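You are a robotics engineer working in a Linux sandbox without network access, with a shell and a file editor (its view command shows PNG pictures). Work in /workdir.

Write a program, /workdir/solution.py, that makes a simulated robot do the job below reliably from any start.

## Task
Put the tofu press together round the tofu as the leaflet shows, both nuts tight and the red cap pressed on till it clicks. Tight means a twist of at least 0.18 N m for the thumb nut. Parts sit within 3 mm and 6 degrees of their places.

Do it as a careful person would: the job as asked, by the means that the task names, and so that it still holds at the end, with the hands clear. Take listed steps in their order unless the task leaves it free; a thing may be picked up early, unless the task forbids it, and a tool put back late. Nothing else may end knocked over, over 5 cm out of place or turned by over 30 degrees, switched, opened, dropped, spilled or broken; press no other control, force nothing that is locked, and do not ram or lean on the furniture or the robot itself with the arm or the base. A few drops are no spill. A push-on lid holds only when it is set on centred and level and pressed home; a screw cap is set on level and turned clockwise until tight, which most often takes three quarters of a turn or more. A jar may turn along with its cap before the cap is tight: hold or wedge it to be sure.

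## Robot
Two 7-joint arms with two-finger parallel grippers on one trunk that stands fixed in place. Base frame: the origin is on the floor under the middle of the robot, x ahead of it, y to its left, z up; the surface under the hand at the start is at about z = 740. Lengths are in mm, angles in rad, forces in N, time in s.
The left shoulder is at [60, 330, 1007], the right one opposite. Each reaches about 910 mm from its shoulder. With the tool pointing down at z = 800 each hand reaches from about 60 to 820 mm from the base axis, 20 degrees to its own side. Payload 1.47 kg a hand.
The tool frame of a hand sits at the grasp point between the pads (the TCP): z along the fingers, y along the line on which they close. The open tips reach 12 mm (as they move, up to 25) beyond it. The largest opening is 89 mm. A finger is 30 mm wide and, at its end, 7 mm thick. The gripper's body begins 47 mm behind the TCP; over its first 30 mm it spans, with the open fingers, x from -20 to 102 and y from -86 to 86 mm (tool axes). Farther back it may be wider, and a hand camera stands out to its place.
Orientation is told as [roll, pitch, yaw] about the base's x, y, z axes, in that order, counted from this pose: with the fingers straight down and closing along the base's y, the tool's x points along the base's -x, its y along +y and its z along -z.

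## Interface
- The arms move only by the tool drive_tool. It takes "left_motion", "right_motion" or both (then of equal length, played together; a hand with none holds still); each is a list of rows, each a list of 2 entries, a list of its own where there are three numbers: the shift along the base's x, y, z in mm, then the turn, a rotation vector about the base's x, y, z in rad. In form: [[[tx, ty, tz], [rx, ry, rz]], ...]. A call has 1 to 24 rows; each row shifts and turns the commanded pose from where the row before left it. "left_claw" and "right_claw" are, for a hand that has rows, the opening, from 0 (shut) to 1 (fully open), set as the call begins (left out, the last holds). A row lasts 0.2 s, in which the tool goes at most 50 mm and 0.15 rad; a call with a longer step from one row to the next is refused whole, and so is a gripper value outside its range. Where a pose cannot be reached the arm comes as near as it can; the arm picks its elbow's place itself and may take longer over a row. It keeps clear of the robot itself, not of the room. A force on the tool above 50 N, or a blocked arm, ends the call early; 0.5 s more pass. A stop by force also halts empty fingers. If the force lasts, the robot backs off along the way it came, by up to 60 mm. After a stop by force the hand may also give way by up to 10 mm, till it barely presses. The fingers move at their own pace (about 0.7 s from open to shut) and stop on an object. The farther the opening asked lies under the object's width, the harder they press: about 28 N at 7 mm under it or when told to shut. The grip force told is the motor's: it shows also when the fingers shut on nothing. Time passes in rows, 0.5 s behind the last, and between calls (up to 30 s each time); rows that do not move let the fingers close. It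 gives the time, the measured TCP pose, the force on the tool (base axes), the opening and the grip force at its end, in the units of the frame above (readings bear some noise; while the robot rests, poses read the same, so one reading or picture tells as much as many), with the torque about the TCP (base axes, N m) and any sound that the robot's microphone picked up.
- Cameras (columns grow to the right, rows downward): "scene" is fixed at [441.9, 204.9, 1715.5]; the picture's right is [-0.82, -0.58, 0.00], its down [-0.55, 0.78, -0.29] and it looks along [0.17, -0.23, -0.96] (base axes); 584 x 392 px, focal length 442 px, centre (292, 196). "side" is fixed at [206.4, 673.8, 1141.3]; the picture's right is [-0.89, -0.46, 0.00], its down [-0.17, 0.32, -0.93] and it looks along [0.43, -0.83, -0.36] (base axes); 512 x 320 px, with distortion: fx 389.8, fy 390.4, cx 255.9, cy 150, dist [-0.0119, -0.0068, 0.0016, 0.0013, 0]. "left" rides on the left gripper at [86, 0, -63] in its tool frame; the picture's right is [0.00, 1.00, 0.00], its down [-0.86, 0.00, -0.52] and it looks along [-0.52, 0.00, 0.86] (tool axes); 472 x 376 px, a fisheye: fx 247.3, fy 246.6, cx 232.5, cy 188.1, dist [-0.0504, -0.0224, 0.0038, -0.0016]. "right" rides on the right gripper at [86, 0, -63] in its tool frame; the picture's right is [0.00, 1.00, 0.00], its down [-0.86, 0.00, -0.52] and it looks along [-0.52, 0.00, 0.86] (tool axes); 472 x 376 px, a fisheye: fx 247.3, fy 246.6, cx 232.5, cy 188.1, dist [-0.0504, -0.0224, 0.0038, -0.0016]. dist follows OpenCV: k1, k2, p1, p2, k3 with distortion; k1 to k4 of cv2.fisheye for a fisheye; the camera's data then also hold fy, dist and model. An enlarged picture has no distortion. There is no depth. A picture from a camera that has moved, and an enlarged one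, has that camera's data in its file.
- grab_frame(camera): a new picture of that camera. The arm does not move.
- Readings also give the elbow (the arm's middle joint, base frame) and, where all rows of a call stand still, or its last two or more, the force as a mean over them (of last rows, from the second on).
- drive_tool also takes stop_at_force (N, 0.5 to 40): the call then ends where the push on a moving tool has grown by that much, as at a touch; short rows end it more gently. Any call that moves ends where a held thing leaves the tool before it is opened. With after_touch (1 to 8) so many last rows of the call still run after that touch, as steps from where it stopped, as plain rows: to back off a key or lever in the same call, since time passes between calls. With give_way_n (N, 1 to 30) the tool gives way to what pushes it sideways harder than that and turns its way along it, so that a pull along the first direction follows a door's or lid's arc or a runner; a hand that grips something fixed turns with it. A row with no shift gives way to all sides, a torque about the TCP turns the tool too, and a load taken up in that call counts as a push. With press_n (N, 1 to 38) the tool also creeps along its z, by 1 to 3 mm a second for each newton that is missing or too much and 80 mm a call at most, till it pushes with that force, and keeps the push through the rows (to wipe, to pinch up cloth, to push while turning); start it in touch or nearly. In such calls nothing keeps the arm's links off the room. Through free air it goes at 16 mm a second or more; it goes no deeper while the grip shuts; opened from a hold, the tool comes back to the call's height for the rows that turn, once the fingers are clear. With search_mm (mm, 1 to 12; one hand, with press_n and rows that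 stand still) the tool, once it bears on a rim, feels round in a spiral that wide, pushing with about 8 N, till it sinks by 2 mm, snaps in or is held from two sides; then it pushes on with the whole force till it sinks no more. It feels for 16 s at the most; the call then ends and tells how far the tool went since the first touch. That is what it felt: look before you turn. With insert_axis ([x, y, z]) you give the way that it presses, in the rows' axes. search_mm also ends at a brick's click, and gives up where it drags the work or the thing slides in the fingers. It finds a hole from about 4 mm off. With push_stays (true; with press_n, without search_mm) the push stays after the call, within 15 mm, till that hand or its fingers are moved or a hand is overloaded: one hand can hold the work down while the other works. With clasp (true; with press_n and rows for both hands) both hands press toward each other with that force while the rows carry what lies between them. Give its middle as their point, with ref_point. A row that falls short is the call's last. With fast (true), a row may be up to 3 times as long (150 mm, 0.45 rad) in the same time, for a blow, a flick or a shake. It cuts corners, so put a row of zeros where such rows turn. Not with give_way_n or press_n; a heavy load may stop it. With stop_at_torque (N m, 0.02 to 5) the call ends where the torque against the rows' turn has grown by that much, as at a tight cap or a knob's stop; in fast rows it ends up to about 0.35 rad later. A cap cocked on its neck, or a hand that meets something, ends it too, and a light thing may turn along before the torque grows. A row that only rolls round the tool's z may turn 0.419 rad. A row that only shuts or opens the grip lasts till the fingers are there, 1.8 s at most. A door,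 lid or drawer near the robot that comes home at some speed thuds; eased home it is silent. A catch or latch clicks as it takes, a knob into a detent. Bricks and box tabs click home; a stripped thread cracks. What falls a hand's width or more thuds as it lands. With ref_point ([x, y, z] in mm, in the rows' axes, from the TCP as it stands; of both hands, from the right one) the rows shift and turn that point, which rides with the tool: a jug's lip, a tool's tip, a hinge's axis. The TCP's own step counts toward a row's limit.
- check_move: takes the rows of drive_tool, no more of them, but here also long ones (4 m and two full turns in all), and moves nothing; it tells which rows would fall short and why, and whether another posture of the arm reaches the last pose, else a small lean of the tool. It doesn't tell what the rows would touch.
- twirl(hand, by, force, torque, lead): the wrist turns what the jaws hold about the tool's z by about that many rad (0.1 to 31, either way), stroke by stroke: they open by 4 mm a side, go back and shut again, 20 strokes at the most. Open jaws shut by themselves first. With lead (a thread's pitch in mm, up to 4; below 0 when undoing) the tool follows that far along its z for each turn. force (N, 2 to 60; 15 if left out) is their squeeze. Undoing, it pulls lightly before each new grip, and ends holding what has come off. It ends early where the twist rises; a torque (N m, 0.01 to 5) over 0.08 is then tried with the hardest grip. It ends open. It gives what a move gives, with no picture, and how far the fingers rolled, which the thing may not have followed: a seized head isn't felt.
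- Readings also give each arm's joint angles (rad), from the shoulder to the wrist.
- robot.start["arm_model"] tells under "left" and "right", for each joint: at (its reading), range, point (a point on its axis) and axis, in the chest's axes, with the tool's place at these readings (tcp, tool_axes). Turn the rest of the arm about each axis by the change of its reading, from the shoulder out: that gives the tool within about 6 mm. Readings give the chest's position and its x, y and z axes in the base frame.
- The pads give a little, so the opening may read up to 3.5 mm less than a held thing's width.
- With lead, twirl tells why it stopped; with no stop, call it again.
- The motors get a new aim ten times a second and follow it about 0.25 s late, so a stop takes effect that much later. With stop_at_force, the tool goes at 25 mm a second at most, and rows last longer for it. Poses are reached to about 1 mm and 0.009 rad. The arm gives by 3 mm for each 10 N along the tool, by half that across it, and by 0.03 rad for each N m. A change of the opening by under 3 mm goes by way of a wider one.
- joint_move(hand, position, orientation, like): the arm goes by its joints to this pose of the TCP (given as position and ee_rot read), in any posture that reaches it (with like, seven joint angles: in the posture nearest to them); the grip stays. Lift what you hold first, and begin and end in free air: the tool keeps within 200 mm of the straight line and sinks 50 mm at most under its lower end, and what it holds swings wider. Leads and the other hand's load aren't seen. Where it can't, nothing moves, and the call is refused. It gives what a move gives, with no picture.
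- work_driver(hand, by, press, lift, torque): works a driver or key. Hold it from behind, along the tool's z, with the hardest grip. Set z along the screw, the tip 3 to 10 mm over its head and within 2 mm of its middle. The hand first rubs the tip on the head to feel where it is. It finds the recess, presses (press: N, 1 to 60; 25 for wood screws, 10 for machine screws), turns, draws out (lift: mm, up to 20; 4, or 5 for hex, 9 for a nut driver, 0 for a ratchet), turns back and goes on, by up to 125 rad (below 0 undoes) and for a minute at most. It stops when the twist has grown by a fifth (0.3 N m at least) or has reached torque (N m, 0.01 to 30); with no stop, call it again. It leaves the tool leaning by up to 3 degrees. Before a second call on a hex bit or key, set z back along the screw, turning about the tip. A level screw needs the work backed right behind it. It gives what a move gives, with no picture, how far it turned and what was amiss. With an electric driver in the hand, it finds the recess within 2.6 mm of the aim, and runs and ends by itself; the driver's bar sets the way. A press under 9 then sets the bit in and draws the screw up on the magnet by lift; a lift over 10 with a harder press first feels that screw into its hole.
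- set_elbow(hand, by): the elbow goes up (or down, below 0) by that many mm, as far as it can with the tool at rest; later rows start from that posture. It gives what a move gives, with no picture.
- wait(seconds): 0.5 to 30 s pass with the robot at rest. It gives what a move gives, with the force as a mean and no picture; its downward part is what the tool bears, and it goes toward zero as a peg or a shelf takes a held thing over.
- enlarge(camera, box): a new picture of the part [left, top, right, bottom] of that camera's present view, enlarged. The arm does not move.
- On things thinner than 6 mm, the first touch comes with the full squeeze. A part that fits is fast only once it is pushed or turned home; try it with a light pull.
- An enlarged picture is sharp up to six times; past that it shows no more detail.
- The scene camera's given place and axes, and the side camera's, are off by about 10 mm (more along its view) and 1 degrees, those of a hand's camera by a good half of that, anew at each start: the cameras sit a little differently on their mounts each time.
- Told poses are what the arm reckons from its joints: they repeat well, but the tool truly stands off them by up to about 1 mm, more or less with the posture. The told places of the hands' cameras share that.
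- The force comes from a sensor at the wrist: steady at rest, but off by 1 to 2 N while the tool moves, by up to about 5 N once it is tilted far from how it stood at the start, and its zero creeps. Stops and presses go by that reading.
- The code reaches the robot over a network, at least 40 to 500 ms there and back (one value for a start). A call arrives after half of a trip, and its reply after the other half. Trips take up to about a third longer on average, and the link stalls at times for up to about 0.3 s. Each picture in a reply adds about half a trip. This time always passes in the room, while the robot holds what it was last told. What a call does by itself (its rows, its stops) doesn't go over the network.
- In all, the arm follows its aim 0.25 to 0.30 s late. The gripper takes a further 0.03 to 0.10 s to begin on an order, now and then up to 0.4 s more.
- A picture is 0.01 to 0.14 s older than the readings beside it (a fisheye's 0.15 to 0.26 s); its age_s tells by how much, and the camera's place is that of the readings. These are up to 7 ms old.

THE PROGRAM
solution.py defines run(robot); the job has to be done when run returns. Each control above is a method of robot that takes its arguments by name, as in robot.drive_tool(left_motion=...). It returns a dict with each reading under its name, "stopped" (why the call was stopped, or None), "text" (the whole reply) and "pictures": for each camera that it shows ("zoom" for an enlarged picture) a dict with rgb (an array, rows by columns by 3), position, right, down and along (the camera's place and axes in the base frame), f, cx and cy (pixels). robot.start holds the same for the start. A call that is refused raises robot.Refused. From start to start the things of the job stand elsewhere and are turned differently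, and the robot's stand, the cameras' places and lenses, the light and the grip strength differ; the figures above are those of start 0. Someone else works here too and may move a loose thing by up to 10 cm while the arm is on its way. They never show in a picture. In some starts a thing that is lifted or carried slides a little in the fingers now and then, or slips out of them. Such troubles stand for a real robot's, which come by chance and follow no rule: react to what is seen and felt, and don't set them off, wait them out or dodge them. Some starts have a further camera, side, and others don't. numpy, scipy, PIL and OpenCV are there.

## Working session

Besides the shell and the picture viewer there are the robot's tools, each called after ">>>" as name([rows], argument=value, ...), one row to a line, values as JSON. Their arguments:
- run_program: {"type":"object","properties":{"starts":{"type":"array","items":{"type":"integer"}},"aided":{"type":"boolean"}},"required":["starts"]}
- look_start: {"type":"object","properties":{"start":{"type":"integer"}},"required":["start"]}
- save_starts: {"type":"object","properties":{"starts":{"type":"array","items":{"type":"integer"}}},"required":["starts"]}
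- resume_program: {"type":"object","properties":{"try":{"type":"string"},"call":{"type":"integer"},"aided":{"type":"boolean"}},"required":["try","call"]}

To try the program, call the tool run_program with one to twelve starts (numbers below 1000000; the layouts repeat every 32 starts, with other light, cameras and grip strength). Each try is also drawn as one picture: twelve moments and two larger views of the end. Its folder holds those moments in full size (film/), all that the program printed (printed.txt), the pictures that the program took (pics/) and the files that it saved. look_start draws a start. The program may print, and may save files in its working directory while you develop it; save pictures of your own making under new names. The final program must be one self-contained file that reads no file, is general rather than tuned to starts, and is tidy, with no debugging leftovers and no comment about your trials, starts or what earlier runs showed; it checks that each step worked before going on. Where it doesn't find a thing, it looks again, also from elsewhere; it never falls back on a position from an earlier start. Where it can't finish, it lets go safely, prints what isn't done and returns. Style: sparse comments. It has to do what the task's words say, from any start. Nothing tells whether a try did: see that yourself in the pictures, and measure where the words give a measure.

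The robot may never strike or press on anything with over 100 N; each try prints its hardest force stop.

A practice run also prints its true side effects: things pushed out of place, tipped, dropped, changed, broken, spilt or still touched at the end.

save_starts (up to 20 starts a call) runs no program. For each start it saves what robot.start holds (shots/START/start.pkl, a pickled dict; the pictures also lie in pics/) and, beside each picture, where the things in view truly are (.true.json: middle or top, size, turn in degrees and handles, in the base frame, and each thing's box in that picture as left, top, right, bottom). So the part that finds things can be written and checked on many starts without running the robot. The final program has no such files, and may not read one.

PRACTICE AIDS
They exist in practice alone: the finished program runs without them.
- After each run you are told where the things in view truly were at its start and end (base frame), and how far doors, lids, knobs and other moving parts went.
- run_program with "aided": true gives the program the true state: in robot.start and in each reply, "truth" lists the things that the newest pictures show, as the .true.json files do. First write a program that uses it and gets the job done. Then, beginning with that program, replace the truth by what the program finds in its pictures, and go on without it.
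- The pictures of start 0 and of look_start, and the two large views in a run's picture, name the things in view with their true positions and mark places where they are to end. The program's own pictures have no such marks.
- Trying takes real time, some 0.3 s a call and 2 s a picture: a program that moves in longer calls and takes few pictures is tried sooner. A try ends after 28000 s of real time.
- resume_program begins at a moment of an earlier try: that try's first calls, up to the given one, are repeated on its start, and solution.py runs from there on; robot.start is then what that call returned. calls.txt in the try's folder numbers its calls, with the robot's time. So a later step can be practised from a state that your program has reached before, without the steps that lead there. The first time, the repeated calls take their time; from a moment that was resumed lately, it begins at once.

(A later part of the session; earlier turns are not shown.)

```bash
cd /workdir; cat src/d_arm.py src/e_table.py src/f_plan.py
```

```text
# ---------------------------------------------------------------- the arms

DOWN = np.diag([-1.0, 1.0, -1.0, 1.0])
STILL = (0, 0, 0), (0, 0, 0)
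WIDEST = 88.9
STRETCH = 641.0     # from shoulder to wrist, with some in reserve


def tip(width):
    """How far the fingers reach beyond the TCP at this opening."""
    return math.sqrt(55 ** 2 - (width / 2 - 9) ** 2) - 30


@functools.lru_cache(None)
def hand_bodies(width):
    """The fingers, and the rest of the hand."""
    end, inner = tip(width), width / 2
    finger = [(-16, 16, inner, inner + thick, end - back, end - front)
              for thick, front, back in ((7, 0, 18), (14, 18, 40), (24, 40, 62))]
    knuckle = 60 + 0.3 * width
    return (Boxes(*finger, *((x0, x1, -y1, -y0, z0, z1) for x0, x1, y0, y1, z0, z1 in finger)),
            Boxes((-8, 8, -knuckle, knuckle, end - 100, end - 62), (-26, 26, -52, 52, -85, -47),
                  (-38, 38, -52, 52, -150, -85), (-56, -30, -17, 17, -122, -78), (74, 110, -17, 17, -96, -57),
                  (30, 80, -7, 7, -130, -85), (-48, 48, -48, 48, -290, -150)))


def swing_and_yaw(pose):
    axis = pose[:3, 2]
    swing = unit(np.cross(-UP, axis)) * math.acos(np.clip(-axis[2], -1, 1))
    return swing, yaw_of(frame(rotvec=-swing) @ pose @ DOWN)


def tool_pose(position, yaw, swing=(0, 0, 0)):
    return frame(position, swing) @ flat(0, 0, 0, yaw) @ DOWN


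def rows_between(poses):
    return [(b[:3, 3] - a[:3, 3], turn_of(b @ inv(a))) for a, b in zip(poses, poses[1:])]


class Arm:
    def __init__(self, robot, name):
        self.robot, self.name = robot, name
        self.side = 1 if name == "left" else -1
        self.shoulder = np.add(robot.start["chest position"], robot.start["arm_model"][name]["point"][0])
        self.camera = Camera(robot, name, (0.2, 0.21, 0.8, 0.91))
        self.load = self.held = None    # the thing in the fingers, and its pose in the tool's frame
        self.read(robot.start)

    def read(self, reply):
        def own(key):
            return np.array(reply[f"{self.name}_{key}"], float)
        self.pose = frame(own("position"), Rotation.from_euler("xyz", own("ee_rot")).as_rotvec()) @ DOWN
        self.force, self.twist, self.elbow = own("wrist_force"), own("moment")[2], own("elbow")
        self.width, self.squeeze = float(own("width")), float(own("grasp_force"))
        self.last_joint = own("joint angles")[6]

    def bearing(self, point):
        return math.atan2(point[1] - self.shoulder[1], point[0] - self.shoulder[0])

    def winding(self, pose):
        """Roughly how far the last joint is from its lower stop at this pose."""
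        return self.side * (swing_and_yaw(pose)[1] - self.bearing(pose[:3, 3])) % (2 * PI)

    def upright(self, position, winding):
        return tool_pose(position, self.bearing(position) + self.side * winding)

    def wrist(self, pose):
        flange, axis = apply(pose, (0, 0, -247)), pose[:3, 2]
        inward = self.shoulder - flange
        return flange + 76 * unit(inward - axis * (inward @ axis))

    def slack(self, pose):
        return STRETCH - norm(self.wrist(pose) - self.shoulder)

    def reaches(self, pose, lift=0.0):
        return min(self.slack(pose), self.slack(raised(pose, lift))) > 0 and 0.3 < self.winding(pose) < 5.8

    def drawn_in(self, pose):
        for _ in range(100):
            if self.slack(pose) > 0:
                break
            pose = shifted(pose, 3 * unit((self.shoulder - pose[:3, 3]) * (1, 1, 0)))
        return pose

    def course(self, goal, start=None):
        """Poses on the straight way to the goal, turning the way that the last joint allows."""
        winding = self.winding(self.pose if start is None else start)
        if start is None:
            start, winding = self.pose, self.last_joint + PI + wrap(winding - self.last_joint - PI)
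        a, b = (np.r_[pose[:3, 3], self.bearing(pose[:3, 3]) + self.side * wound, swing_and_yaw(pose)[0]]
                for pose, wound in ((start, winding), (goal, self.winding(goal))))
        count = max(norm((b - a)[:3]) / 35, norm((b - a)[3:]) / 0.135)
        return [tool_pose(v[:3], v[3], v[4:]) for v in np.linspace(a, b, int(count) + 2)]

    def can_pass(self, *poses):
        way = [self.pose]
        for start, goal in zip((None, *poses), poses):
            way += self.course(goal, start)[:0:-10][::-1]
        try:
            reply = self.robot.check_move(**{f"{self.name}_motion": np.array(rows_between(way)).tolist()})
        except self.robot.Refused:
            return False
        return not any("fall short" in key for key in reply)

    def drive(self, rows, **options):
        reply = self.robot.drive_tool(**{f"{self.name}_motion": np.array(rows, float).tolist()}, **options)
        self.read(reply)
        stopped = reply["stopped"]
        if stopped and ("left the tool" in stopped or not any(key.startswith("stop_at") for key in options)):
            raise Setback(f"the {self.name} hand was stopped: {stopped.split(';')[0]}")
        return reply

    def follow(self, poses, rest=0):
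        rows = []
        for shift, turn in rows_between([self.pose, *poses]):
            count = int(max(norm(shift) / 49, norm(turn) / 0.149)) + 1
            rows += [(shift / count, turn / count)] * count
        rows += [STILL] * rest
        for first in range(0, len(rows), 24):
            self.drive(rows[first:first + 24])

    def settle(self, goal, steps):
        """Comes down to the goal in steps, so that the scatter of the joints averages out."""
        self.follow([raised(goal, 2 * steps)], rest=2)
        for step in range(steps):
            (shift, turn), = rows_between([self.pose, raised(goal, 2 * (steps - step))])
            gain = 1 if norm(shift) > 2 else 1 / (step + 2)
            self.drive([(gain * shift - 2 * UP, gain * turn), STILL])
        if norm(goal[:3, 3] - self.pose[:3, 3]) > 3:
            raise Setback(f"the {self.name} hand falls short of its aim")

    def feel(self, shift, force, step=1.0):
        """Goes that far, or till it meets this force."""
        count = int(norm(shift) / step) + 1
        for first in range(0, count, 24):
            reply = self.drive([(shift / count, (0, 0, 0))] * min(24, count - first), stop_at_force=force)
            if reply["stopped"]:
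                break
        return reply

    def stroke(self, way=1):
        """How far the wrist can still roll clockwise, or the other way."""
        return 2.65 + way * self.side * self.last_joint

    def spin(self, angle, lead=0.0, **options):
        """Rolls the upright hand clockwise. Tells whether it was stopped."""
        count = int(abs(angle) / 0.41) + 1
        row = -UP * lead * angle / count / (2 * PI), -UP * angle / count
        return bool(self.drive([row] * count, **options)["stopped"])

    def grip(self, width):
        self.drive([STILL], **{f"{self.name}_claw": float(np.clip(width / WIDEST, 0, 1))})

    def rise(self, height):
        self.follow([self.drawn_in(raised(self.pose, dz)) for dz in np.linspace(0, height, int(height / 30) + 2)[1:]], 2)

    def mask(self, view, own):
        """Leaves this arm out of account in a picture."""
        fingers, rest = hand_bodies(round(self.width))
        view.cover(self.pose, fingers.corners, 1.5 if own and self.camera.calibrated else 8)
        if not own:
            view.cover(self.pose, rest.corners, 8)
            cube = np.array(list(itertools.product((-50, 50), repeat=3)))
            joints = self.shoulder, self.elbow, self.wrist(self.pose), apply(self.pose, (0, 0, -247))
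            view.cover(np.eye(4), [np.vstack([a + cube, b + cube]) for a, b in zip(joints, joints[1:])], 8)


# ---------------------------------------------------------------- what lies where

@dataclass(eq=False)
class Thing:
    kind: Kind
    seat: np.ndarray = None     # its place on the base
    entry: float = 0.0          # how far over that place it may first touch
    pose: np.ndarray = None
    mounted: bool = False


def differ(kind, a, b):
    """By how many millimetres and radians two poses of a thing differ."""
    change = inv(a) @ b
    return norm(change[:3, 3]), max(abs(wrap(yaw_of(change), kind.period)), math.acos(min(change[2, 2], 1)))


class Table:
    def __init__(self, robot):
        self.arms = Arm(robot, "left"), Arm(robot, "right")
        self.scene = Camera(robot, "scene")
        self.leaflet, self.base, self.dish = Thing(LEAFLET), Thing(BASE), Thing(DISH)
        self.parts = [Thing(kind, flat(*place, height), entry) for kind, place, height, entry in (
            (CAP, SPOUT, 30, 10), (GRID, RECESS, 24, 6), (TOFU, RECESS, 40, 0), (MOULD, RECESS, 30, 46),
            (PLATE, RECESS, 76, 12), (BAR, RECESS, 111, 24), (NUT, POSTS[0], 127, 8), (NUT, POSTS[1], 127, 8))]

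    def standing(self, *without):
        without += tuple(arm.load for arm in self.arms)
        return [thing for thing in (self.leaflet, self.base, self.dish, *self.parts)
                if thing.pose is not None and thing not in without]

    def put(self, thing, pose):
        for part in self.parts:
            if thing is self.base and part.mounted:
                part.pose = pose @ inv(thing.pose) @ part.pose
        thing.pose = pose

    def pair_nuts(self):
        """Gives the left nut to the left stud."""
        a, b = self.parts[-2:]
        if not a.mounted and a.pose is not None and b.pose is not None:
            if (a.pose - b.pose)[1, 3] * (self.base.pose @ (a.seat - b.seat))[1, 3] < 0:
                a.seat, b.seat = b.seat, a.seat

    def gap(self, body, pose, *without):
        return min(thing.kind.body.gap(body, inv(thing.pose) @ pose) for thing in self.standing(*without))

    def room(self, arm, pose, width, *without):
        """Free space round hand and forearm. The fingers get by with half as much."""
        fingers, rest = hand_bodies(round(width))
        wrist = arm.wrist(pose)
        forearm = wrist + np.outer((0, 70, 140), unit(arm.shoulder - wrist))
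        return min(2 * self.gap(fingers, pose, *without), self.gap(rest, pose, *without),
                   apply(pose, rest.points)[:, 2].min() - TABLE, wrist[2] - 70 - TABLE,
                   *(t.kind.body.distance(apply(inv(t.pose), forearm)) - 70 for t in self.standing(*without)))

    def look(self, camera, box=None):
        view = camera.look(box)
        for arm in self.arms:
            arm.mask(view, own=arm.camera is camera)
        return view

    def measure(self, view, thing, guesses, doubt=LYING):
        blockers = [(other.kind.shape, other.pose) for other in self.standing(thing, self.dish, self.leaflet)]
        blockers += [(arm.load.kind.shape, arm.pose @ arm.held) for arm in self.arms if arm.load]
        return fit(view, thing.kind.shape, guesses, doubt, blockers=blockers)

    def follow(self, view, thing, least=0.8):
        """Measures a thing anew if it shows about where it was."""
        share, pose = self.measure(view, thing, [thing.pose])
        if share > least:
            self.put(thing, pose)
        return share > least

    def candidates(self, view, thing):
        taken = [other.pose for other in self.standing(thing) if other.kind.colour is thing.kind.colour]
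        poses = []
        for score, pose in spot(view, thing.kind, frame((0, 0, TABLE), (0, thing.kind.lean, 0))):
            if score > 0.4 and all(norm((pose - other)[:2, 3]) > 25 for other in poses + taken):
                poses.append(pose)
        if self.dish.pose is not None and thing in self.parts:
            poses = [raised(p, 4 * (DISH.body.distance(apply(inv(self.dish.pose), [p[:3, 3]])) < 3)) for p in poses]
        return poses[:3]

    def identify(self, view, thing, pose, doubt=LYING):
        """The exact pose of a thing that seems to be about there, or None if it is something else."""
        share, pose = self.measure(view, thing, [pose], doubt)
        if thing is self.base and share < 0.93:
            share, pose = self.measure(view, thing, [pose, pose @ flat(0, 0, 0, PI)], doubt)
        if thing.kind.colour is GREEN and slotted(view, pose) != (thing.kind is GRID):
            return None
        return pose if share > (0.72 if thing is self.base else 0.65) else None

    def find(self, view, thing):
        """Looks for a thing in a hand's picture."""
        if thing.pose is not None and self.follow(view, thing):
            return True
        for pose in self.candidates(view, thing):
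            pose = self.identify(view, thing, pose)
            if pose is not None:
                self.put(thing, pose)
                return True
        return thing.pose is not None and self.follow(view, thing, 0.65)

    def close_up(self, view, kind, pose):
        pixels = view.project(pose, np.vstack(kind.shape.corners))
        middle, half = (pixels.min(0) + pixels.max(0)) / 2, max(0.6 * np.ptp(pixels, axis=0).max(), 32)
        return self.look(self.scene, np.r_[middle - half, middle + half])

    def survey(self):
        """Brings all that the scene camera shows up to date. Gives the things that it saw."""
        view, seen = self.look(self.scene), []
        for thing in (self.leaflet, self.base, self.dish, *self.parts)[:None if self.scene.calibrated else 2]:
            if thing.mounted or any(thing is arm.load for arm in self.arms):
                continue
            if self.find_from_afar(view, thing):
                seen.append(thing)
            if thing.pose is not None and thing is not self.dish and (thing in seen or thing is self.leaflet):
                view.cover(thing.pose, thing.kind.shape.corners, 2)
        return seen

    def find_from_afar(self, view, thing):
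        guesses = self.candidates(view, thing)
        for guess in guesses if thing.pose is not None else []:
            turn = wrap(yaw_of(guess) - yaw_of(thing.pose), PI)
            if norm((guess - thing.pose)[:2, 3]) < 14 and (abs(turn) < 0.15 or thing.kind.period < PI):
                return True
        if thing.pose is not None and view.shows(view.project(thing.pose, thing.kind.body.points)).mean() < 0.8:
            return False
        for guess in guesses:
            if thing in (self.leaflet, self.dish):
                pose = fit(view, thing.kind.shape, [guess])[1]
            else:
                pose = self.identify(self.close_up(view, thing.kind, guess), thing, guess, AFAR)
                if pose is None:
                    continue
                pose = flat(*view.on_level(view.project(pose, [(0, 0, 0)])[0], guess[2, 3]), yaw_of(pose))
            self.put(thing, pose)
            return True
        return False

    def align_scene(self):
        """Corrects the scene camera's pose, so that it sees the base where a hand measured it."""
        view = self.look(self.scene)
        self.scene.calibrated = True
        for guess in self.candidates(view, self.base):
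            guess = flat(*guess[:3, 3], yaw_of(self.base.pose))
            share, seen = fit(self.close_up(view, BASE, guess), BASE.shape, [guess], AFAR)
            if share > 0.6:
                self.scene.correction = inv(view.told) @ self.base.pose @ inv(seen) @ view.pose
                self.leaflet.pose = None
                return


# ---------------------------------------------------------------- planning

LIFT = 25.0
CRUISE = TABLE + 185


@dataclass(eq=False)
class Grasp:
    cost: float
    hold: np.ndarray    # the tool in the thing's frame
    opening: float
    tilt: float
    square: bool        # the pads lie flat on the thing


@functools.lru_cache(None)
def grasps(kind):
    """Ways to take a thing, the plainest first. A leaning hand reaches farther."""
    top, ledge = kind.body.corners[-1, 1, 2], kind.body.corners[-1, 0, 2]
    slides = np.unique(np.linspace(-kind.slide, kind.slide, 5))
    slants = (0, -1, 1, -2, 2) if kind.period == PI else (0,)
    found = []
    for turn, slide, tilt, roll, skew in itertools.product(
            np.arange(0, 6.28, max(kind.period, PI / 8)), slides, np.arange(-20, 51, 10) * DEG,
            np.multiply(slants, 7.5 * DEG), np.multiply(slants, 12 * DEG)):
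        rise, end = abs(math.sin(roll)), tip(kind.width)
        opening = min(kind.width + 18 + 32 * abs(math.sin(skew)) + (top - kind.grip) * rise, WIDEST)
        low = max(kind.grip, ledge + 1.5 + (opening / 2 + 7) * rise - (end - tip(opening)) * math.cos(tilt))
        if low + kind.width / 2 * rise > top - 3:
            continue
        back = math.copysign(max(0, end * abs(math.sin(tilt)) - 16 * math.cos(tilt) + 2), tilt)
        hold = (flat(0, 0, 0, turn) @ flat(slide, 0, (top + low) / 2, skew) @ frame(rotvec=(roll, 0, 0))
                @ tool_pose((-back, 0, (low - top) / 2 + end * math.cos(tilt) + 16 * abs(math.sin(tilt))),
                            PI, (0, -tilt, 0)))
        cost = abs(tilt) + 3 * abs(roll) + 4 * abs(skew) + abs(slide) / 80
        found.append(Grasp(cost, hold, opening, tilt, roll == skew == 0))
    return sorted(found, key=lambda grasp: grasp.cost)


class Planner:
    def __init__(self, table):
        self.table = table

    def strain(self, arm, pose, width, part, lift=LIFT):
        """How awkward a pose is; infinite if it is out of reach or too tight."""
        room = self.table.room(arm, pose, width, part) if arm.reaches(pose, lift) else 0
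        return math.inf if room < 8 else max(0, 20 - room) / 20 + max(0, 15 - arm.slack(pose)) / 100

    def picks(self, part, to_seat):
        """(arm, grasp, seat) for taking a part, the best first; the seat is turned to suit the grasp."""
        kind, options, best = part.kind, [], math.inf
        steepest = {NUT: 0.0, CAP: 0.4}.get(kind, 0.6)
        for grasp, arm in itertools.product(grasps(kind), self.table.arms):
            if grasp.cost > best + 0.4:
                break
            if to_seat and not (grasp.square and abs(grasp.tilt) <= steepest):
                continue
            pick = part.pose @ grasp.hold
            cost = grasp.cost + self.strain(arm, pick, grasp.opening, part)
            if cost == math.inf or kind.body.gap(hand_bodies(round(grasp.opening))[1], grasp.hold) < 6:
                continue
            cost += 0.06 * abs(arm.winding(pick) - arm.winding(arm.pose)) + norm((pick - arm.pose)[:2, 3]) / 1500
            for turn in np.arange(0, 6.28, max(kind.period, PI / 4)) if to_seat else [0]:
                seat, extra = part.seat @ flat(0, 0, 0, turn), 0
                if to_seat:
                    place = self.table.base.pose @ seat @ grasp.hold
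                    extra = self.strain(arm, raised(place, 6), kind.width + 12, part, part.entry + 18)
                    extra += 0.05 * abs(arm.winding(place) - arm.winding(pick))
                    if kind is NUT and abs(arm.winding(place) - 3.05 - 2.25 * arm.side) > 0.4:
                        continue
                if extra < math.inf:
                    options.append((cost + extra, arm, grasp, seat if to_seat else None))
                    best = min(best, cost + extra)
        return [option[1:] for option in sorted(options, key=lambda option: option[0])]

    def free_places(self, arm, part, avoid=()):
        """Tool poses that lay the held part on a free spot of the table, handy for both arms."""
        here, home = (arm.pose @ arm.held)[:2, 3], self.table.base.pose[:2, 3]

        def detour(spot):
            handy = min(other.slack(other.upright((*spot, TABLE + 60), PI)) for other in self.table.arms)
            return norm(spot - here) + 0.5 * norm(spot - home) + 500 * (handy < 20)

        spots = sorted(np.mgrid[340:661:32, -320:321:32].reshape(2, -1).T, key=detour)
        for margin, place, turn in itertools.product((40, 22), spots, (0, 0.5, -0.5, 1, -1, 1.6, -1.6)):
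            pose = flat(*place, TABLE, yaw_of(arm.pose @ arm.held) + turn)
            gaps = [self.table.gap(part.kind.body, pose)] + [BASE.body.gap(part.kind.body, inv(a) @ pose) for a in avoid]
            if min(gaps) > margin and self.strain(arm, pose @ inv(arm.held), arm.width + 20, part) < 0.2:
                yield pose @ inv(arm.held)

    def way(self, arm, goal):
        """Poses that lead to the goal over all that stands between. A load stays as low as it can."""
        course = arm.course(goal)
        lowest = min(arm.pose[2, 3], goal[2, 3])
        if not arm.load and len(course) > 3:
            lowest = max(lowest, CRUISE)

        def at(pose, z):
            return arm.drawn_in(raised(pose, z - pose[2, 3]))

        def free(pose):
            return self.table.room(arm, pose, arm.width) > 15 and (
                not arm.load or self.table.gap(arm.load.kind.body, pose @ arm.held) > 15)

        levels = np.arange(lowest, TABLE + 340, 15)
        heights = [next((z for z in levels if free(at(pose, z))), TABLE + 340) for pose in course[1:-1]]
        heights = np.array([arm.pose[2, 3], *heights, goal[2, 3]])
        heights = np.minimum(np.maximum.accumulate(heights), np.maximum.accumulate(heights[::-1])[::-1])
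        heights = [heights[max(i - 1, 0):i + 2].max() for i in range(len(course))]
        return ([at(arm.pose, z) for z in np.arange(arm.pose[2, 3] + 40, heights[0], 40)]
                + [at(pose, z) for pose, z in zip(course, heights)]
                + [at(goal, z) for z in np.arange(goal[2, 3] + 40, heights[-1], 40)[::-1]] + [goal])

    def workable(self, base, spare=0.0):
        """Whether an upright hand gets over each stud."""
        return all(max(arm.slack(arm.upright(apply(base, (*post, STUD_TOP + 55)), PI)) for arm in self.table.arms) > spare
                   for post in POSTS)

    def pulls(self):
        """(parts in the way, post, shift, poses passed) for drawing the base within reach, the best first."""
        base, options = self.table.base, []
        for post, heading in itertools.product(POSTS, np.arange(0, 6.28, PI / 12)):
            step, trailing, passed = 10 * np.array([math.cos(heading), math.sin(heading), 0]), base.pose, []
            for count in range(1, 26):
                # The base moves somewhere between going straight and trailing freely behind its post.
                held = apply(trailing, (*post, 0))
                lever = held - trailing[:3, 3]
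                swivel = np.cross(lever, step)[2] / (lever @ lever + 90 ** 2)
                trailing = flat(*held + step, swivel) @ flat(*-held) @ trailing
                passed += [shifted(base.pose, count * step), trailing]
                if all(self.workable(pose, 8) for pose in passed[-2:]):
                    in_way = [thing for thing in self.table.standing(base) if not thing.mounted and
                              min(BASE.body.gap(thing.kind.body, inv(pose) @ thing.pose) for pose in passed)
                              < min(18, BASE.body.gap(thing.kind.body, inv(base.pose) @ thing.pose) - 3)]
                    if all(thing in self.table.parts for thing in in_way):
                        cost = 10 * count + 200 * len(in_way) + 150 * differ(BASE, base.pose, trailing)[1]
                        options.append((cost, in_way, post, count * step, passed))
                    break
        return [option[1:] for option in sorted(options, key=lambda option: option[0])]

    def post_holds(self, post, shift):
        """(arm, tool pose) for taking a post of the base under its thread."""
        base = self.table.base
        for tilt, arm, winding in itertools.product(np.arange(0, 51, 10) * DEG, self.table.arms,
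                                                    PI + np.array([0, 0.4, -0.4, 0.8, -0.8, 1.6, -1.6])):
            point = apply(base.pose, (*post, 100))
            pose = arm.upright(point, winding) @ frame(rotvec=(0, tilt, 0)) @ frame((0, 0, -14))
            if (BASE.body.gap(hand_bodies(36)[1], inv(base.pose) @ pose) > 8
                    and all(self.strain(arm, p, 36, base, 50) < 0.3 for p in (pose, shifted(pose, shift)))):
                yield arm, pose
```

```bash
cd /workdir; cat src/g_job.py; cat t/debug.py; cat build.sh
```

```text
# ---------------------------------------------------------------- the job

class Job:
    def __init__(self, robot):
        self.robot = robot
        self.table = Table(robot)
        self.planner = Planner(self.table)
        self.arms, self.base = self.table.arms, self.table.base

    def travel(self, arm, goal):
        arm.follow(self.planner.way(arm, goal), rest=2)
        if norm((goal - arm.pose)[:3, 3]) > 3:
            arm.settle(goal, 0)

    def park(self, arm):
        place = arm.shoulder + (240, 70 * arm.side, 0)
        if norm(place - arm.pose[:3, 3]) > 10:
            goal = arm.upright(place, np.clip(arm.last_joint + PI, 1, 5.2))
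            arm.follow(self.planner.way(arm, goal) if self.table.standing() else arm.course(goal), rest=1)

    def use(self, arm):
        self.park(self.arms[arm is self.arms[0]])
        if not arm.camera.calibrated:
            self.calibrate(arm)

    def calibrate(self, arm):
        """Looks at the base from all round, to learn how the hand's camera sits."""
        sightings, base = [], self.base.pose
        for winding in np.linspace(0.8, 5.4, 5)[::1 if arm.last_joint < 0 else -1]:
            self.travel(arm, arm.drawn_in(arm.upright(apply(base, (0, 0, 200)), winding) @ frame((40, 0, 0))))
            view = self.table.look(arm.camera)
            for guess in self.table.candidates(view, self.base)[:1] + [base]:
                pose = self.table.identify(view, self.base, guess, LOOSE)
                if pose is not None:
                    sightings.append((view, pose))
                    base = flat(*pose[:2, 3], TABLE, yaw_of(pose))
                    break
        if len(sightings) < 4:
            raise Setback(f"the {arm.name} camera does not find the base")
        arm.camera.correction, base = fit_camera(sightings)
        arm.camera.calibrated = True
        self.table.put(self.base, base)

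    def search(self, thing):
        """Finds a thing: from afar with the arms out of the way, then with the hands' cameras."""
        for arm in self.arms:
            self.park(arm)
        if thing in self.table.survey():
            return
        for arm, (x, y) in itertools.product(self.arms, ((360, 340), (600, 380), (640, 110), (380, 110))):
            self.park(self.arms[arm is self.arms[0]])
            self.travel(arm, arm.upright((x, y * arm.side, TABLE + 230), 0.5))
            if self.table.find(self.table.look(arm.camera), thing):
                return
        raise Setback(f"the {thing.kind.name} is not to be seen")

    def choose(self, part, to_seat):
        for direct in (True, False)[not to_seat:]:
            for arm, grasp, seat in self.planner.picks(part, direct)[:12]:
                self.use(arm)
                poses = [part.pose @ grasp.hold] + ([self.base.pose @ seat @ grasp.hold] if direct else [])
                if arm.can_pass(*(p for pose in poses for p in (arm.drawn_in(raised(pose, 100)), pose))):
                    return arm, grasp, seat
        raise Setback(f"no hand gets at the {part.kind.name}")

    def approach(self, part, to_seat):
        """Brings open fingers to just over a part, by sight. Gives arm, grasp and seat."""
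        kind, looked = part.kind, False
        for _ in range(8):
            arm, grasp, seat = self.choose(part, to_seat)
            depth = (kind.body.corners[-1, 1, 2] - kind.grip + 7) / math.cos(grasp.tilt)
            near = part.pose @ grasp.hold @ frame((0, 0, -depth))
            hover = arm.drawn_in(raised(near, 55))
            arrived = looked and norm((hover - arm.pose)[:2, 3]) < 25 and norm(turn_of(inv(hover) @ arm.pose)) < 0.25
            if not arrived:
                self.travel(arm, hover)
            if abs(arm.width - grasp.opening) > 2:
                arm.grip(grasp.opening)
            if arrived:
                arm.settle(near, 1)
            before, view = part.pose, self.table.look(arm.camera)
            looked = self.table.find(view, part)
            if arrived and looked and norm((part.pose - before)[:3, 3]) < 3:
                if kind.period < PI / 4:
                    part.pose = flat(*part.pose[:3, 3], yaw_of(before))
                if norm(turn_of(inv(before) @ part.pose)) < 0.08:
                    return arm, grasp, seat
            if not arrived and not looked:
                raise Setback(f"the {kind.name} is no longer where it was")
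            for other in self.table.standing(part):
                if not other.mounted and other.kind.body.gap(kind.body, inv(other.pose) @ part.pose) < 60:
                    self.table.follow(view, other, 0.85)
        raise Setback(f"the {kind.name} does not stay put")

    def take(self, part, to_seat):
        """Picks a part up. Gives the arm, and the seat if the grasp serves for putting it there."""
        kind = part.kind
        arm, grasp, seat = self.approach(part, to_seat)
        pick = part.pose @ grasp.hold
        if arm.feel((pick - arm.pose)[:3, 3], 4, step=3)["stopped"] and arm.pose[2, 3] > pick[2, 3] + 3:
            raise Setback(f"the fingers met something beside the {kind.name}")
        for extra in np.arange(0, 2.5, 0.35):
            arm.grip(kind.width - kind.squeeze - extra)
            if arm.squeeze > 3.3 or kind is not TOFU:
                break
        arm.load, arm.held = part, inv(arm.pose) @ part.pose
        if grasp.square:
            arm.held[1, 3] = 0
        else:
            arm.held = arm.held @ flat(0, 0, 0, math.atan(-arm.held[1, 0] / arm.held[1, 1]))
        self.check_hold(arm)
        arm.follow([raised(arm.pose, dz) for dz in (4, 12, LIFT)], rest=1)
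        self.see_load(arm)
        return arm, seat

    def see_load(self, arm):
        """Measures how the part lies in the fingers. Gives the picture."""
        self.check_hold(arm)
        kind, view = arm.load.kind, self.table.look(arm.camera)
        share, pose = fit(view, kind.shape, [arm.pose @ arm.held], GRIPPED if kind.period == PI else PINCHED, arm.pose)
        if share < 0.55:
            raise Setback(f"the {kind.name} has shifted in the fingers")
        arm.held = inv(arm.pose) @ pose
        return view

    def check_hold(self, arm):
        kind = arm.load.kind
        if not kind.width - 0.6 * kind.squeeze - 0.5 < arm.width < kind.width + 8:
            arm.load = None
            raise Setback(f"the {kind.name} is not in the fingers")

    def let_go(self, arm):
        part, arm.load = arm.load, None
        part.pose = arm.pose @ arm.held
        arm.grip(arm.width + 12)
        arm.rise(65)

    def lay_down(self, arm, avoid=()):
        part = arm.load
        for goal in itertools.islice(self.planner.free_places(arm, part, avoid), 12):
            if arm.can_pass(raised(goal, LIFT), goal):
                self.travel(arm, raised(goal, 12))
                self.check_hold(arm)
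                arm.feel(-14 * UP, 2.5)
                self.let_go(arm)
                part.pose = flat(*part.pose[:2, 3], TABLE, yaw_of(part.pose))
                return
        raise Setback(f"there is no free place for the {part.kind.name}")

    def draw_base_near(self):
        for in_way, post, shift, passed in self.planner.pulls():
            for part in in_way:
                self.lay_down(self.take(part, False)[0], passed)
            for arm, pose in self.planner.post_holds(post, shift):
                self.use(arm)
                if not arm.can_pass(raised(pose, 50), pose, shifted(pose, shift)):
                    continue
                hold = inv(self.base.pose) @ pose
                self.travel(arm, arm.drawn_in(raised(pose, 70)))
                arm.grip(36)
                self.see_base(self.table.look(arm.camera))
                arm.settle(raised(self.base.pose @ hold, 50), 1)
                if arm.feel(-50 * UP, 5, step=5)["stopped"]:
                    raise Setback("the fingers met something beside the post")
                arm.grip(7)
                arm.feel(shift, 25, step=5)
                self.table.put(self.base, shifted(self.base.pose, shift))
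                arm.grip(36)
                arm.rise(80)
                self.see_base(self.table.look(arm.camera))
                return
        raise Setback("the base cannot be brought within reach")

    def see_base(self, view):
        if not self.table.find(view, self.base):
            raise Setback("the base is no longer where it was")

    def aim(self, arm, seat):
        """Measures base and held part in one picture. Gives the tool's pose with the part on its seat."""
        self.see_base(self.see_load(arm))
        base = flat(*self.base.pose[:3, 3], yaw_of(self.base.pose))
        return base @ seat @ inv(arm.held)

    def insert(self, arm, seat):
        """Lowers the held part onto its seat; a cap or a nut only as far as it goes by itself."""
        part = arm.load
        self.travel(arm, raised(self.base.pose @ seat @ inv(arm.held), part.entry + 23))
        rests_at = {CAP: 7.5, NUT: 7.5}.get(part.kind, 0)
        for offset in ((0, 0, 0), (0, 0, 0), (0.8, 0, 0), (-0.8, 0, 0), (0, 0.8, 0), (0, -0.8, 0)):
            goal = self.aim(arm, seat @ frame(offset))
            arm.settle(raised(goal, part.entry + 4), 3 if part.kind in (GRID, BAR, NUT) else 1)
            arm.feel((goal[2, 3] - 3 - arm.pose[2, 3]) * UP, 3, step=1.5)
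            self.check_hold(arm)
            if arm.pose[2, 3] < goal[2, 3] + rests_at + 2:
                return
            arm.follow([raised(arm.pose, goal[2, 3] + part.entry + 23 - arm.pose[2, 3])], rest=2)
        raise Setback(f"the {part.kind.name} does not go down onto its seat")

    def press_home(self, arm):
        if not any(arm.feel(-18 * UP, force).get("heard") for force in (16, 22)):
            raise Setback("the cap did not click")

    def screw_down(self, arm):
        """Runs the held nut down its stud, stroke by stroke, and tightens it."""
        nut = arm.load
        arm.spin(arm.stroke(), PITCH, stop_at_torque=0.15)
        arm.load, nut.pose = None, arm.pose @ arm.held
        for _ in range(14):
            arm.grip(NUT.width + 11)
            arm.spin(-(arm.stroke(-1) // NUT.period) * NUT.period)
            arm.grip(NUT.width - 3)
            if arm.spin(arm.stroke(), PITCH, stop_at_torque=0.15) and self.tighten(arm):
                arm.grip(NUT.width + 12)
                arm.rise(65)
                return
        raise Setback("the nut does not get tight")

    def tighten(self, arm):
        """Turns with the hardest grip till the twist is well over the mark or the jaws begin to give."""
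        arm.grip(0)
        flats, twists = arm.width, []
        while arm.stroke() > -0.3 and len(twists) < 30:
            arm.spin(0.06)
            twists.append(arm.twist)
            flats, twist = min(flats, arm.width), np.mean(twists[-5:])
            if len(twists) > 6 and twist > 0.4 or arm.width > flats + 0.9:
                return twist > 0.2
            if len(twists) > 8 and twist < 0.06:
                break
        return False

    def verify(self, arm, part):
        view = self.table.look(arm.camera)
        self.see_base(view)
        seat = self.base.pose @ part.seat
        turns = np.arange(3) * NUT.period / 3 if part.kind is NUT else [0]
        share, pose = self.table.measure(view, part, [seat @ flat(0, 0, 0, turn) for turn in turns])
        shift, turn = differ(part.kind, seat, pose)
        if share > 0.55:
            part.pose = pose
        if share < 0.55 or shift > 2.4 or turn > 4 * DEG and part.kind.period == PI:
            raise Setback(f"the {part.kind.name} does not sit in its place")
        part.mounted = True

    def get_bearings(self):
        self.search(self.base)
        arm = self.arms[bool(self.base.pose[1, 3] < 0)]
        self.use(arm)
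        self.park(arm)
        self.table.align_scene()

    def mount(self, part):
        if part.pose is None:
            self.search(part)
        if not self.planner.workable(self.base.pose):
            self.draw_base_near()
        self.table.pair_nuts()
        arm, seat = self.take(part, True)
        if seat is None:
            self.lay_down(arm)
            arm, seat = self.take(part, True)
        if seat is None:
            raise Setback(f"no hand can bring the {part.kind.name} to its place")
        self.insert(arm, seat)
        if part.kind is CAP:
            self.press_home(arm)
        if part.kind is NUT:
            self.screw_down(arm)
        else:
            self.let_go(arm)
        self.verify(arm, part)

    def clear_hands(self):
        for arm in self.arms:
            if arm.load:
                arm.rise(30)
                self.check_hold(arm)
                self.lay_down(arm)
            elif arm.pose[2, 3] < CRUISE:
                arm.grip(arm.width + 12)
            self.park(arm)

    def assemble(self):
        self.clear_hands()
        for part in self.table.parts:
            for attempt in range(ATTEMPTS):
                try:
                    if not self.table.scene.calibrated:
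                        self.get_bearings()
                    if attempt:
                        self.clear_hands()
                        self.search(part)
                    else:
                        self.table.survey()
                    self.mount(part)
                    break
                except (Setback, self.robot.Refused) as setback:
                    print(f"{part.kind.name}: {setback}")
            else:
                return


ATTEMPTS = 3


def run(robot):
    job = Job(robot)
    for step in (job.assemble, job.clear_hands, job.clear_hands):
        try:
            step()
        except (Setback, robot.Refused) as setback:
            print(setback)
    left = [part.kind.name for part in job.table.parts if not part.mounted]
    print("Not in place: " + ", ".join(left) if left else "The press is put together.")


# ======== debug appendix
import pickle, time, traceback
np.set_printoptions(precision=2, suppress=True, linewidth=170)
_N = {'press base': BASE, 'drain grid': GRID, 'firm tofu block': TOFU, 'tofu mould': MOULD, 'press plate': PLATE, 'cross bar': BAR, 'thumb nut': NUT, 'spout cap': CAP, 'tofu dish': DISH}
class _D: t = 0; n = 0; truth = []; job = None; log = None; pics = 0; last = {}; t0 = time.time()
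def _p(*a):
    _D.log.write(f"[{_D.n} {_D.t:.0f}s] " + ' '.join(str(x) for x in a) + '\n'); _D.log.flush()
class _Robot:
    def __init__(s, r): s.r = r; s.start = r.start; s.Refused = r.Refused
    def __getattr__(s, name):
        def call(**k):
            try: r = getattr(s.r, name)(**k)
            except s.r.Refused as e: _p('REFUSED', name, e); raise
            finally: _D.n += 1
            _D.t = r.get('time_s', _D.t)
            if name == 'enlarge':
                _D.truth = r.get('truth') or []; _D.pic = r['pictures']['zoom']
            elif name == 'check_move':
                if any('fall short' in x for x in r): _p('check', r['text'][:260].replace('\n', ' '))
            else:
                h = k.get('hand') or ('left' if 'left_motion' in k else 'right')
                o = {a: round(b * (WIDEST if 'claw' in a else 1), 1) for a, b in k.items() if 'motion' not in a and isinstance(b, (int, float))}
                extra = [l[:170] for l in r['text'].split('\n') if l and not l.startswith(('left_', 'right_', 'chest', 'time_s', 'stopped')) and 'joints allow' not in l]
                rows = np.array(k.get(h + '_motion', np.zeros((1, 2, 3))))
                _p('  .', h[0], len(rows), rows[:, 0].sum(0).round(1), o or '', r[h + '_position'], 'F', r[h + '_wrist_force'], 'M', r[h + '_moment'][2], 'w', r[h + '_width'], r[h + '_grasp_force'], 'j7', r[h + '_joint angles'][6], 'el', np.round(r[h + '_elbow']), (r['stopped'] or '')[:45], *extra)
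            return r
        return call
def _wrap(cls, name, before=None, after=None):
    f = getattr(cls, name)
    def g(*a, **k):
        if before: before(*a, **k)
        r = f(*a, **k)
        if after: after(r, *a, **k)
        return r
    setattr(cls, name, g)
def _looked(v, table, cam, box=None):
    _D.pics += 1
    pickle.dump(dict(pic=_D.pic, cam=cam.name, corr=cam.correction, wood=cam.wood, clear=np.packbits(v.clear), truth=_D.truth, n=_D.n,
                     arms=[(a.pose, a.width, a.load and a.load.kind.name, a.held) for a in table.arms], cams=[(c.correction, c.calibrated, c.wood) for c in (table.scene, *(a.camera for a in table.arms))],
                     things=[(t.kind.name, t.pose, t.mounted) for t in (table.leaflet, table.base, table.dish, *table.parts)]), open(f'v{_D.pics:03d}.pkl', 'wb'))
    _p('look', cam.name, f'v{_D.pics:03d}')
    for t in _D.truth:
        key = t['name']; c = np.array(t['centre']); old = _D.last.setdefault(key, [])
        if all(norm(c - o) > 3 for o in old[-(2 if 'nut' in key else 1):]):
            if len(old) > ('nut' in key): _p('   moved', key, c, t['yaw'], t['tilt'])
            if 'nut' in key and len(old) >= 2:
                keep = [o for o in old[-2:] if any(u['name'] == key and norm(o - u['centre']) < 3 for u in _D.truth)]
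                old += keep[:1] or old[-2:-1]
            old.append(c)
_wrap(Table, 'look', after=_looked)
_fit = fit
def fit(view, shape, guesses, *a, **k):
    q, p = _fit(view, shape, guesses, *a, **k)
    kind = next(x for x in (*_N.values(), LEAFLET) if x.shape is shape)
    c = apply(p, (0, 0, kind.body.corners[..., 2].max() / 2))
    ts = [t for t in _D.truth if _N.get(t['name']) is kind]; e = ''
    if ts:
        t = min(ts, key=lambda t: norm(t['centre'] - c))
        e = f"err {(c - t['centre']).round(1)} {wrap(yaw_of(p) - (t['yaw'] + 22.5 * (kind is NUT)) * DEG, kind.period) / DEG:.1f} tilt {t['tilt']}"
    if q > 0: _p('   fit', kind.name, f'{q:.2f}', p[:3, 3].round(1), f'{yaw_of(p) / DEG:.1f}', (p[:2, 2] / DEG).round(1), 'd', (p - guesses[0])[:3, 3].round(1), e)
    return q, p
for _m in ('calibrate', 'search', 'take', 'lay_down', 'draw_base_near', 'insert', 'screw_down', 'tighten', 'verify', 'mount', 'clear_hands'):
    _wrap(Job, _m, before=lambda s, *a, _m=_m, **k: _p('==' if _m == 'mount' else '--', _m, *[x.kind.name if isinstance(x, Thing) else x.name for x in a if isinstance(x, (Thing, Arm))], f'real {time.time() - _D.t0:.0f}'))
_wrap(Job, 'choose', after=lambda r, *a: _p('chose', r[0].name, f'tilt {r[1].tilt / DEG:.0f} cost {r[1].cost:.2f}', 'relay' if r[2] is None else ''))
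_wrap(Setback, '__init__', before=lambda s, m: _p('!! SETBACK', m))
_run = run
def run(robot):
    _D.log = open('trace.txt', 'w')
    try: _run(_Robot(robot))
    except Exception: print(traceback.format_exc())
    print(f'calls {_D.n} pictures {_D.pics} sim {_D.t:.0f} real {time.time() - _D.t0:.0f}')
#!/bin/bash
cd /workdir; cat src/*.py $@ > solution.py; python3 -c "import ast;ast.parse(open('solution.py').read())"; wc -l solution.py
```

```bash
cd /workdir; cat t/mock.py t/show.py t/lib.py t/data.py t/tr.sh t/raw.py t/ed.py; ls runs shots; ls /tmp/bash_jobs.*/ | tail -5
```

```text
exec(open('/workdir/t/lib.py').read())
import random
class Mock:
    class Refused(Exception):pass
    def __init__(s,n):
        s.start=load(n);s.t=0;s.calls=0
def fake_drive(s,rows,**o):
    r=s.robot;r.calls+=1;r.t+=.8+.2*len(rows)
    assert len(rows)<=24
    if s.name+'_claw' in o:
        w=o[s.name+'_claw']*WIDEST;s.width=w;s.squeeze=0
        if w<8: s.width=14;s.squeeze=20
        elif r.job.last and w<r.job.last[1].width: s.width=r.job.last[1].width;s.squeeze=20
    for d,w in rows:
        P=s.pose.copy();P[:3,:3]=frame(rotvec=w)[:3,:3]@P[:3,:3];P[:3,3]+=d
        if s.load and s.load.kind is NUT and o.get('stop_at_force')==3 and (P@s.held)[2,3]<740+134: return {'stopped':'x'}
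        s.pose=P
        s.joints[6]+=wrap(s.winding(P)-PI-s.joints[6])
        if abs(s.joints[6])>3.05 or s.slack(P)<-5: print('   LIMIT',s.joints[6],s.slack(P))
        if r.job.table.standing():
            g=r.job.table.gap(hand_bodies(round(s.width))[1],P)
            if g<4: print('   NEAR',round(g,1),P[:3,3])
        if s.load:r.top=max(r.top,(P@s.held)[2,3]-740);r.path.append((s.load.kind,P@s.held))
    return {'stopped':None,'heard':'snap'}
Arm.drive=fake_drive;Arm.can_pass=lambda *a:True;Arm.straighten=lambda s:None
Table.look=lambda *a:None;Table.find=lambda *a:True;Table.follow=lambda *a:True;Table.survey=lambda s:s.standing()
Job.see_load=lambda *a:None;Job.last=None
Job.screw_down=lambda s,arm,*a:None
def ver(s,arm,part):part.mounted=True;part.pose=s.base.pose@part.seat;print(f' top{s.robot.top:.0f}',end=' |')
Job.verify=ver
tk=Job.take;ch=Job.choose
def choose(s,*a): s.last=ch(s,*a);return s.last
def take(s,part,d):
    s.robot.top=0;r=tk(s,part,d);arm,g,seat=s.last
    print(f" {part.kind.name} {arm.name[0]} t{g.tilt/DEG:.0f} c{g.cost:.1f}{'' if seat is not None else ' RELAY' if g.tipped is None else ' TIP'}",end='');return r
Job.choose=choose;Job.take=take
db=Job.draw_base
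def dbn(s,*a):
    s.last=None;p=s.base.pose[:2,3].copy();db(s,*a);print(' DRAG',s.base.pose[:2,3]-p,end='')
Job.draw_base=dbn
def setup(n):
    R=Mock(n);J=R.job=Job(R);R.top=0;R.path=[];T=J.table
    for t in truth(n):
        k=NAMES[t['name']];p=tpose(t)
        if any(o.kind is k and norm(o.pose[:2,3]-p[:2,3])<5 for o in T.standing()):continue
        next(o for o in (T.base,T.dish,*T.parts) if o.kind is k and o.pose is None).pose=p
    v=View(R.start['pictures']['scene'],T.scene)
    L=fit(v,LEAFLET.shape,[spot(v,LEAFLET,frame((0,0,TABLE),(0,LEAFLET.lean,0)))[0][1]])[1];v.cover(L,LEAFLET.shape.corners,2)
    T.leaflet.pose=shifted(L,T.base.pose[:3,3]-spot(v,BASE,flat(0,0,TABLE))[0][1][:3,3])
    T.scene.calibrated=True
    for a in J.arms:a.camera.calibrated=True
    return R,J
if __name__=='__main__':
  for n in map(int,sys.argv[1:]):
    R,J=setup(n);t0=time.time();print(n,J.table.leaflet.pose[:2,3].round(),end='');J.assemble();print(f' sim {R.t:.0f}s calls {R.calls} cpu {time.time()-t0:.0f}s')
exec(open('/workdir/t/lib.py').read())
KINDS={k.name:k for k in (*NAMES.values(),LEAFLET)}
def getview(run,i):
    d=pickle.load(open(glob.glob(f"/workdir/runs/{int(str(run).split(chr(46))[0]):03d}_start{(str(run).split(chr(46))+[chr(42)])[1]}"+f'/v{int(i):03d}.pkl')[0],'rb'))
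    class C: correction=d['corr'];wood=d['wood']
    v=View(d['pic'],C);v.clear=np.unpackbits(d['clear'])[:v.clear.size].reshape(v.clear.shape);return v,d
if __name__=='__main__':
    ims=[]
    for a in sys.argv[2:]:
        r,i=a.split(':') if ':' in a else (sys.argv[1],a)
        v,d=getview(r,i);im=d['pic']['rgb'].copy();held=[a[2] for a in d['arms']]
        for n,p,m in d['things']:
            if p is not None and n not in held: draw(im,v,KINDS[n],p)
        for p,w,n,h in d['arms']:
            if n: draw(im,v,KINDS[n],p@h,(255,0,255))
        im[cv2.morphologyEx(v.clear,cv2.MORPH_GRADIENT,np.ones((2,2)))>0]=(60,60,255);ims.append(im)
    mont(ims,'/workdir/t/a.png',min(len(ims),3))
import glob,sys,time,pickle
sys.path.insert(0,'/workdir');sys.path.insert(0,'/workdir/t')
for f in sorted(glob.glob('/workdir/src/*.py')): exec(compile(open(f).read(),f,'exec'))
from data import *
from mont import mont
np.set_printoptions(precision=2,suppress=True,linewidth=170)
NAMES={'press base':BASE,'drain grid':GRID,'firm tofu block':TOFU,'tofu mould':MOULD,'press plate':PLATE,'cross bar':BAR,'thumb nut':NUT,'spout cap':CAP,'tofu dish':DISH}
def tpose(t): return flat(t['centre'][0],t['centre'][1],t['foot_top_z'][0],(t['yaw']+(22.5 if 'nut' in t['name'] else 0))*DEG)
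def draw(im,view,kind,pose,col=(0,255,255),k=1):
    I=kind.shape.facing(apply(inv(pose),view.pose[:3,3]))
    for p in view.project(pose,kind.shape.edges[I,:3]):
        x,y=np.round((p+.5)*k-.5).astype(int)
        if 0<=y<im.shape[0] and 0<=x<im.shape[1]: im[y,x]=col
import pickle,json,glob,numpy as np
STARTS=list(range(16))+list(range(32,48))
def load(n): return pickle.load(open(f'/workdir/shots/{n}/start.pkl','rb'))
def truth(n):
    out={}
    for m in (n%32,n%32+32):
      for f in glob.glob(f'/workdir/shots/{m}/pics/*.true.json'):
        for t in json.load(open(f))['things']: out[(t['name'],tuple(t['centre']))]=t
    return list(out.values())
#!/bin/bash
# tr.sh RUN.START from to
d=$(ls -d /workdir/runs/$(printf %03d ${1%.*})_start${1#*.})
awk -F'[][ ]' -v a=$2 -v b=$3 '$2>=a && $2<=b' $d/trace.txt | sed 's/ el \[[^]]*\]//; s/{.stop_at_force.: /f/; s/{.stop_at_torque.: /t/; s/{.[a-z]*_claw.: /claw /; s/stopped in row/STOP/; s/ (.* hand): the \(force\|torque\)[a-z ]\{0,12\}//' | grep -v "look\|leaflet\|dish" | cut -c1-170
exec(open('/workdir/t/show.py').read().split("if __name__")[0])
ims=[getview(*a.split(':'))[1]['pic']['rgb'] for a in sys.argv[1:]]
mont(ims,'/workdir/t/a.png',min(len(ims),4))
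def sub(f,a,b,n=1):
    p='/workdir/'+f;s=open(p).read()
    assert s.count(a)>=1,(f,a)
    assert n!=1 or s.count(a)==1,(f,a,s.count(a))
    open(p,'w').write(s.replace(a,b))
def between(f,a,b,new):
    p='/workdir/'+f;s=open(p).read();i=s.index(a);j=s.index(b,i+len(a)) if b else len(s)
    open(p,'w').write(s[:i]+new+s[j:])
runs:
002_start0
003_start0
004_start0
005_start0
006_start0
007_start0
008_start0
009_start0
010_start0
011_start0
013_start1
014_start1
015_start1
015_start5
016_start0
016_start2
016_start3
016_start4
016_start6
016_start7

shots:
0
1
10
11
12
13
14
15
2
3
32
33
34
35
36
37
38
39
4
40
41
42
43
44
45
46
47
5
6
7
8
9
cefc25b2718c
```

```bash
cd /workdir; ls runs/016_start3 | grep -v "^v" ; ls runs/016_start3/film; cat runs/016_start3/printed.txt; cat runs/016_start4/printed.txt;  cat runs/016_start2/printed.txt; ls /tmp/bash_jobs.*/*; nproc; free -g
```

```text
calls.txt
film
film.png
pics
printed.txt
solution.py
trace.txt
00_0s.png
01_19s.png
02_34s.png
03_52s.png
04_70s.png
05_96s.png
06_108s.png
07_126s.png
08_150s.png
09_184s.png
10_207s.png
11_236s.png
mould: the right hand was stopped: stopped in row 10 (right hand): the held thing left the tool
mould: the mould is not in the fingers
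mould: the mould is not to be seen
Not in place: mould, plate, bar, nut, nut
calls 142 pictures 54 sim 236 real 332
cap: the right hand was stopped: stopped in row 12 (right hand): the held thing left the tool
cap: the cap is not in the fingers
cap: no hand gets at the cap
Not in place: cap, grid, tofu, mould, plate, bar, nut, nut
calls 67 pictures 29 sim 131 real 168
cap: the left hand falls short of its aim
cap: the left hand falls short of its aim
cap: the left hand falls short of its aim
Not in place: cap, grid, tofu, mould, plate, bar, nut, nut
calls 26 pictures 9 sim 62 real 74
pid
stderr
stdout
waiter
2
               total        used        free      shared  buff/cache   available
Mem:               3           0           3           0           0           3
Swap:              0           0           0
```

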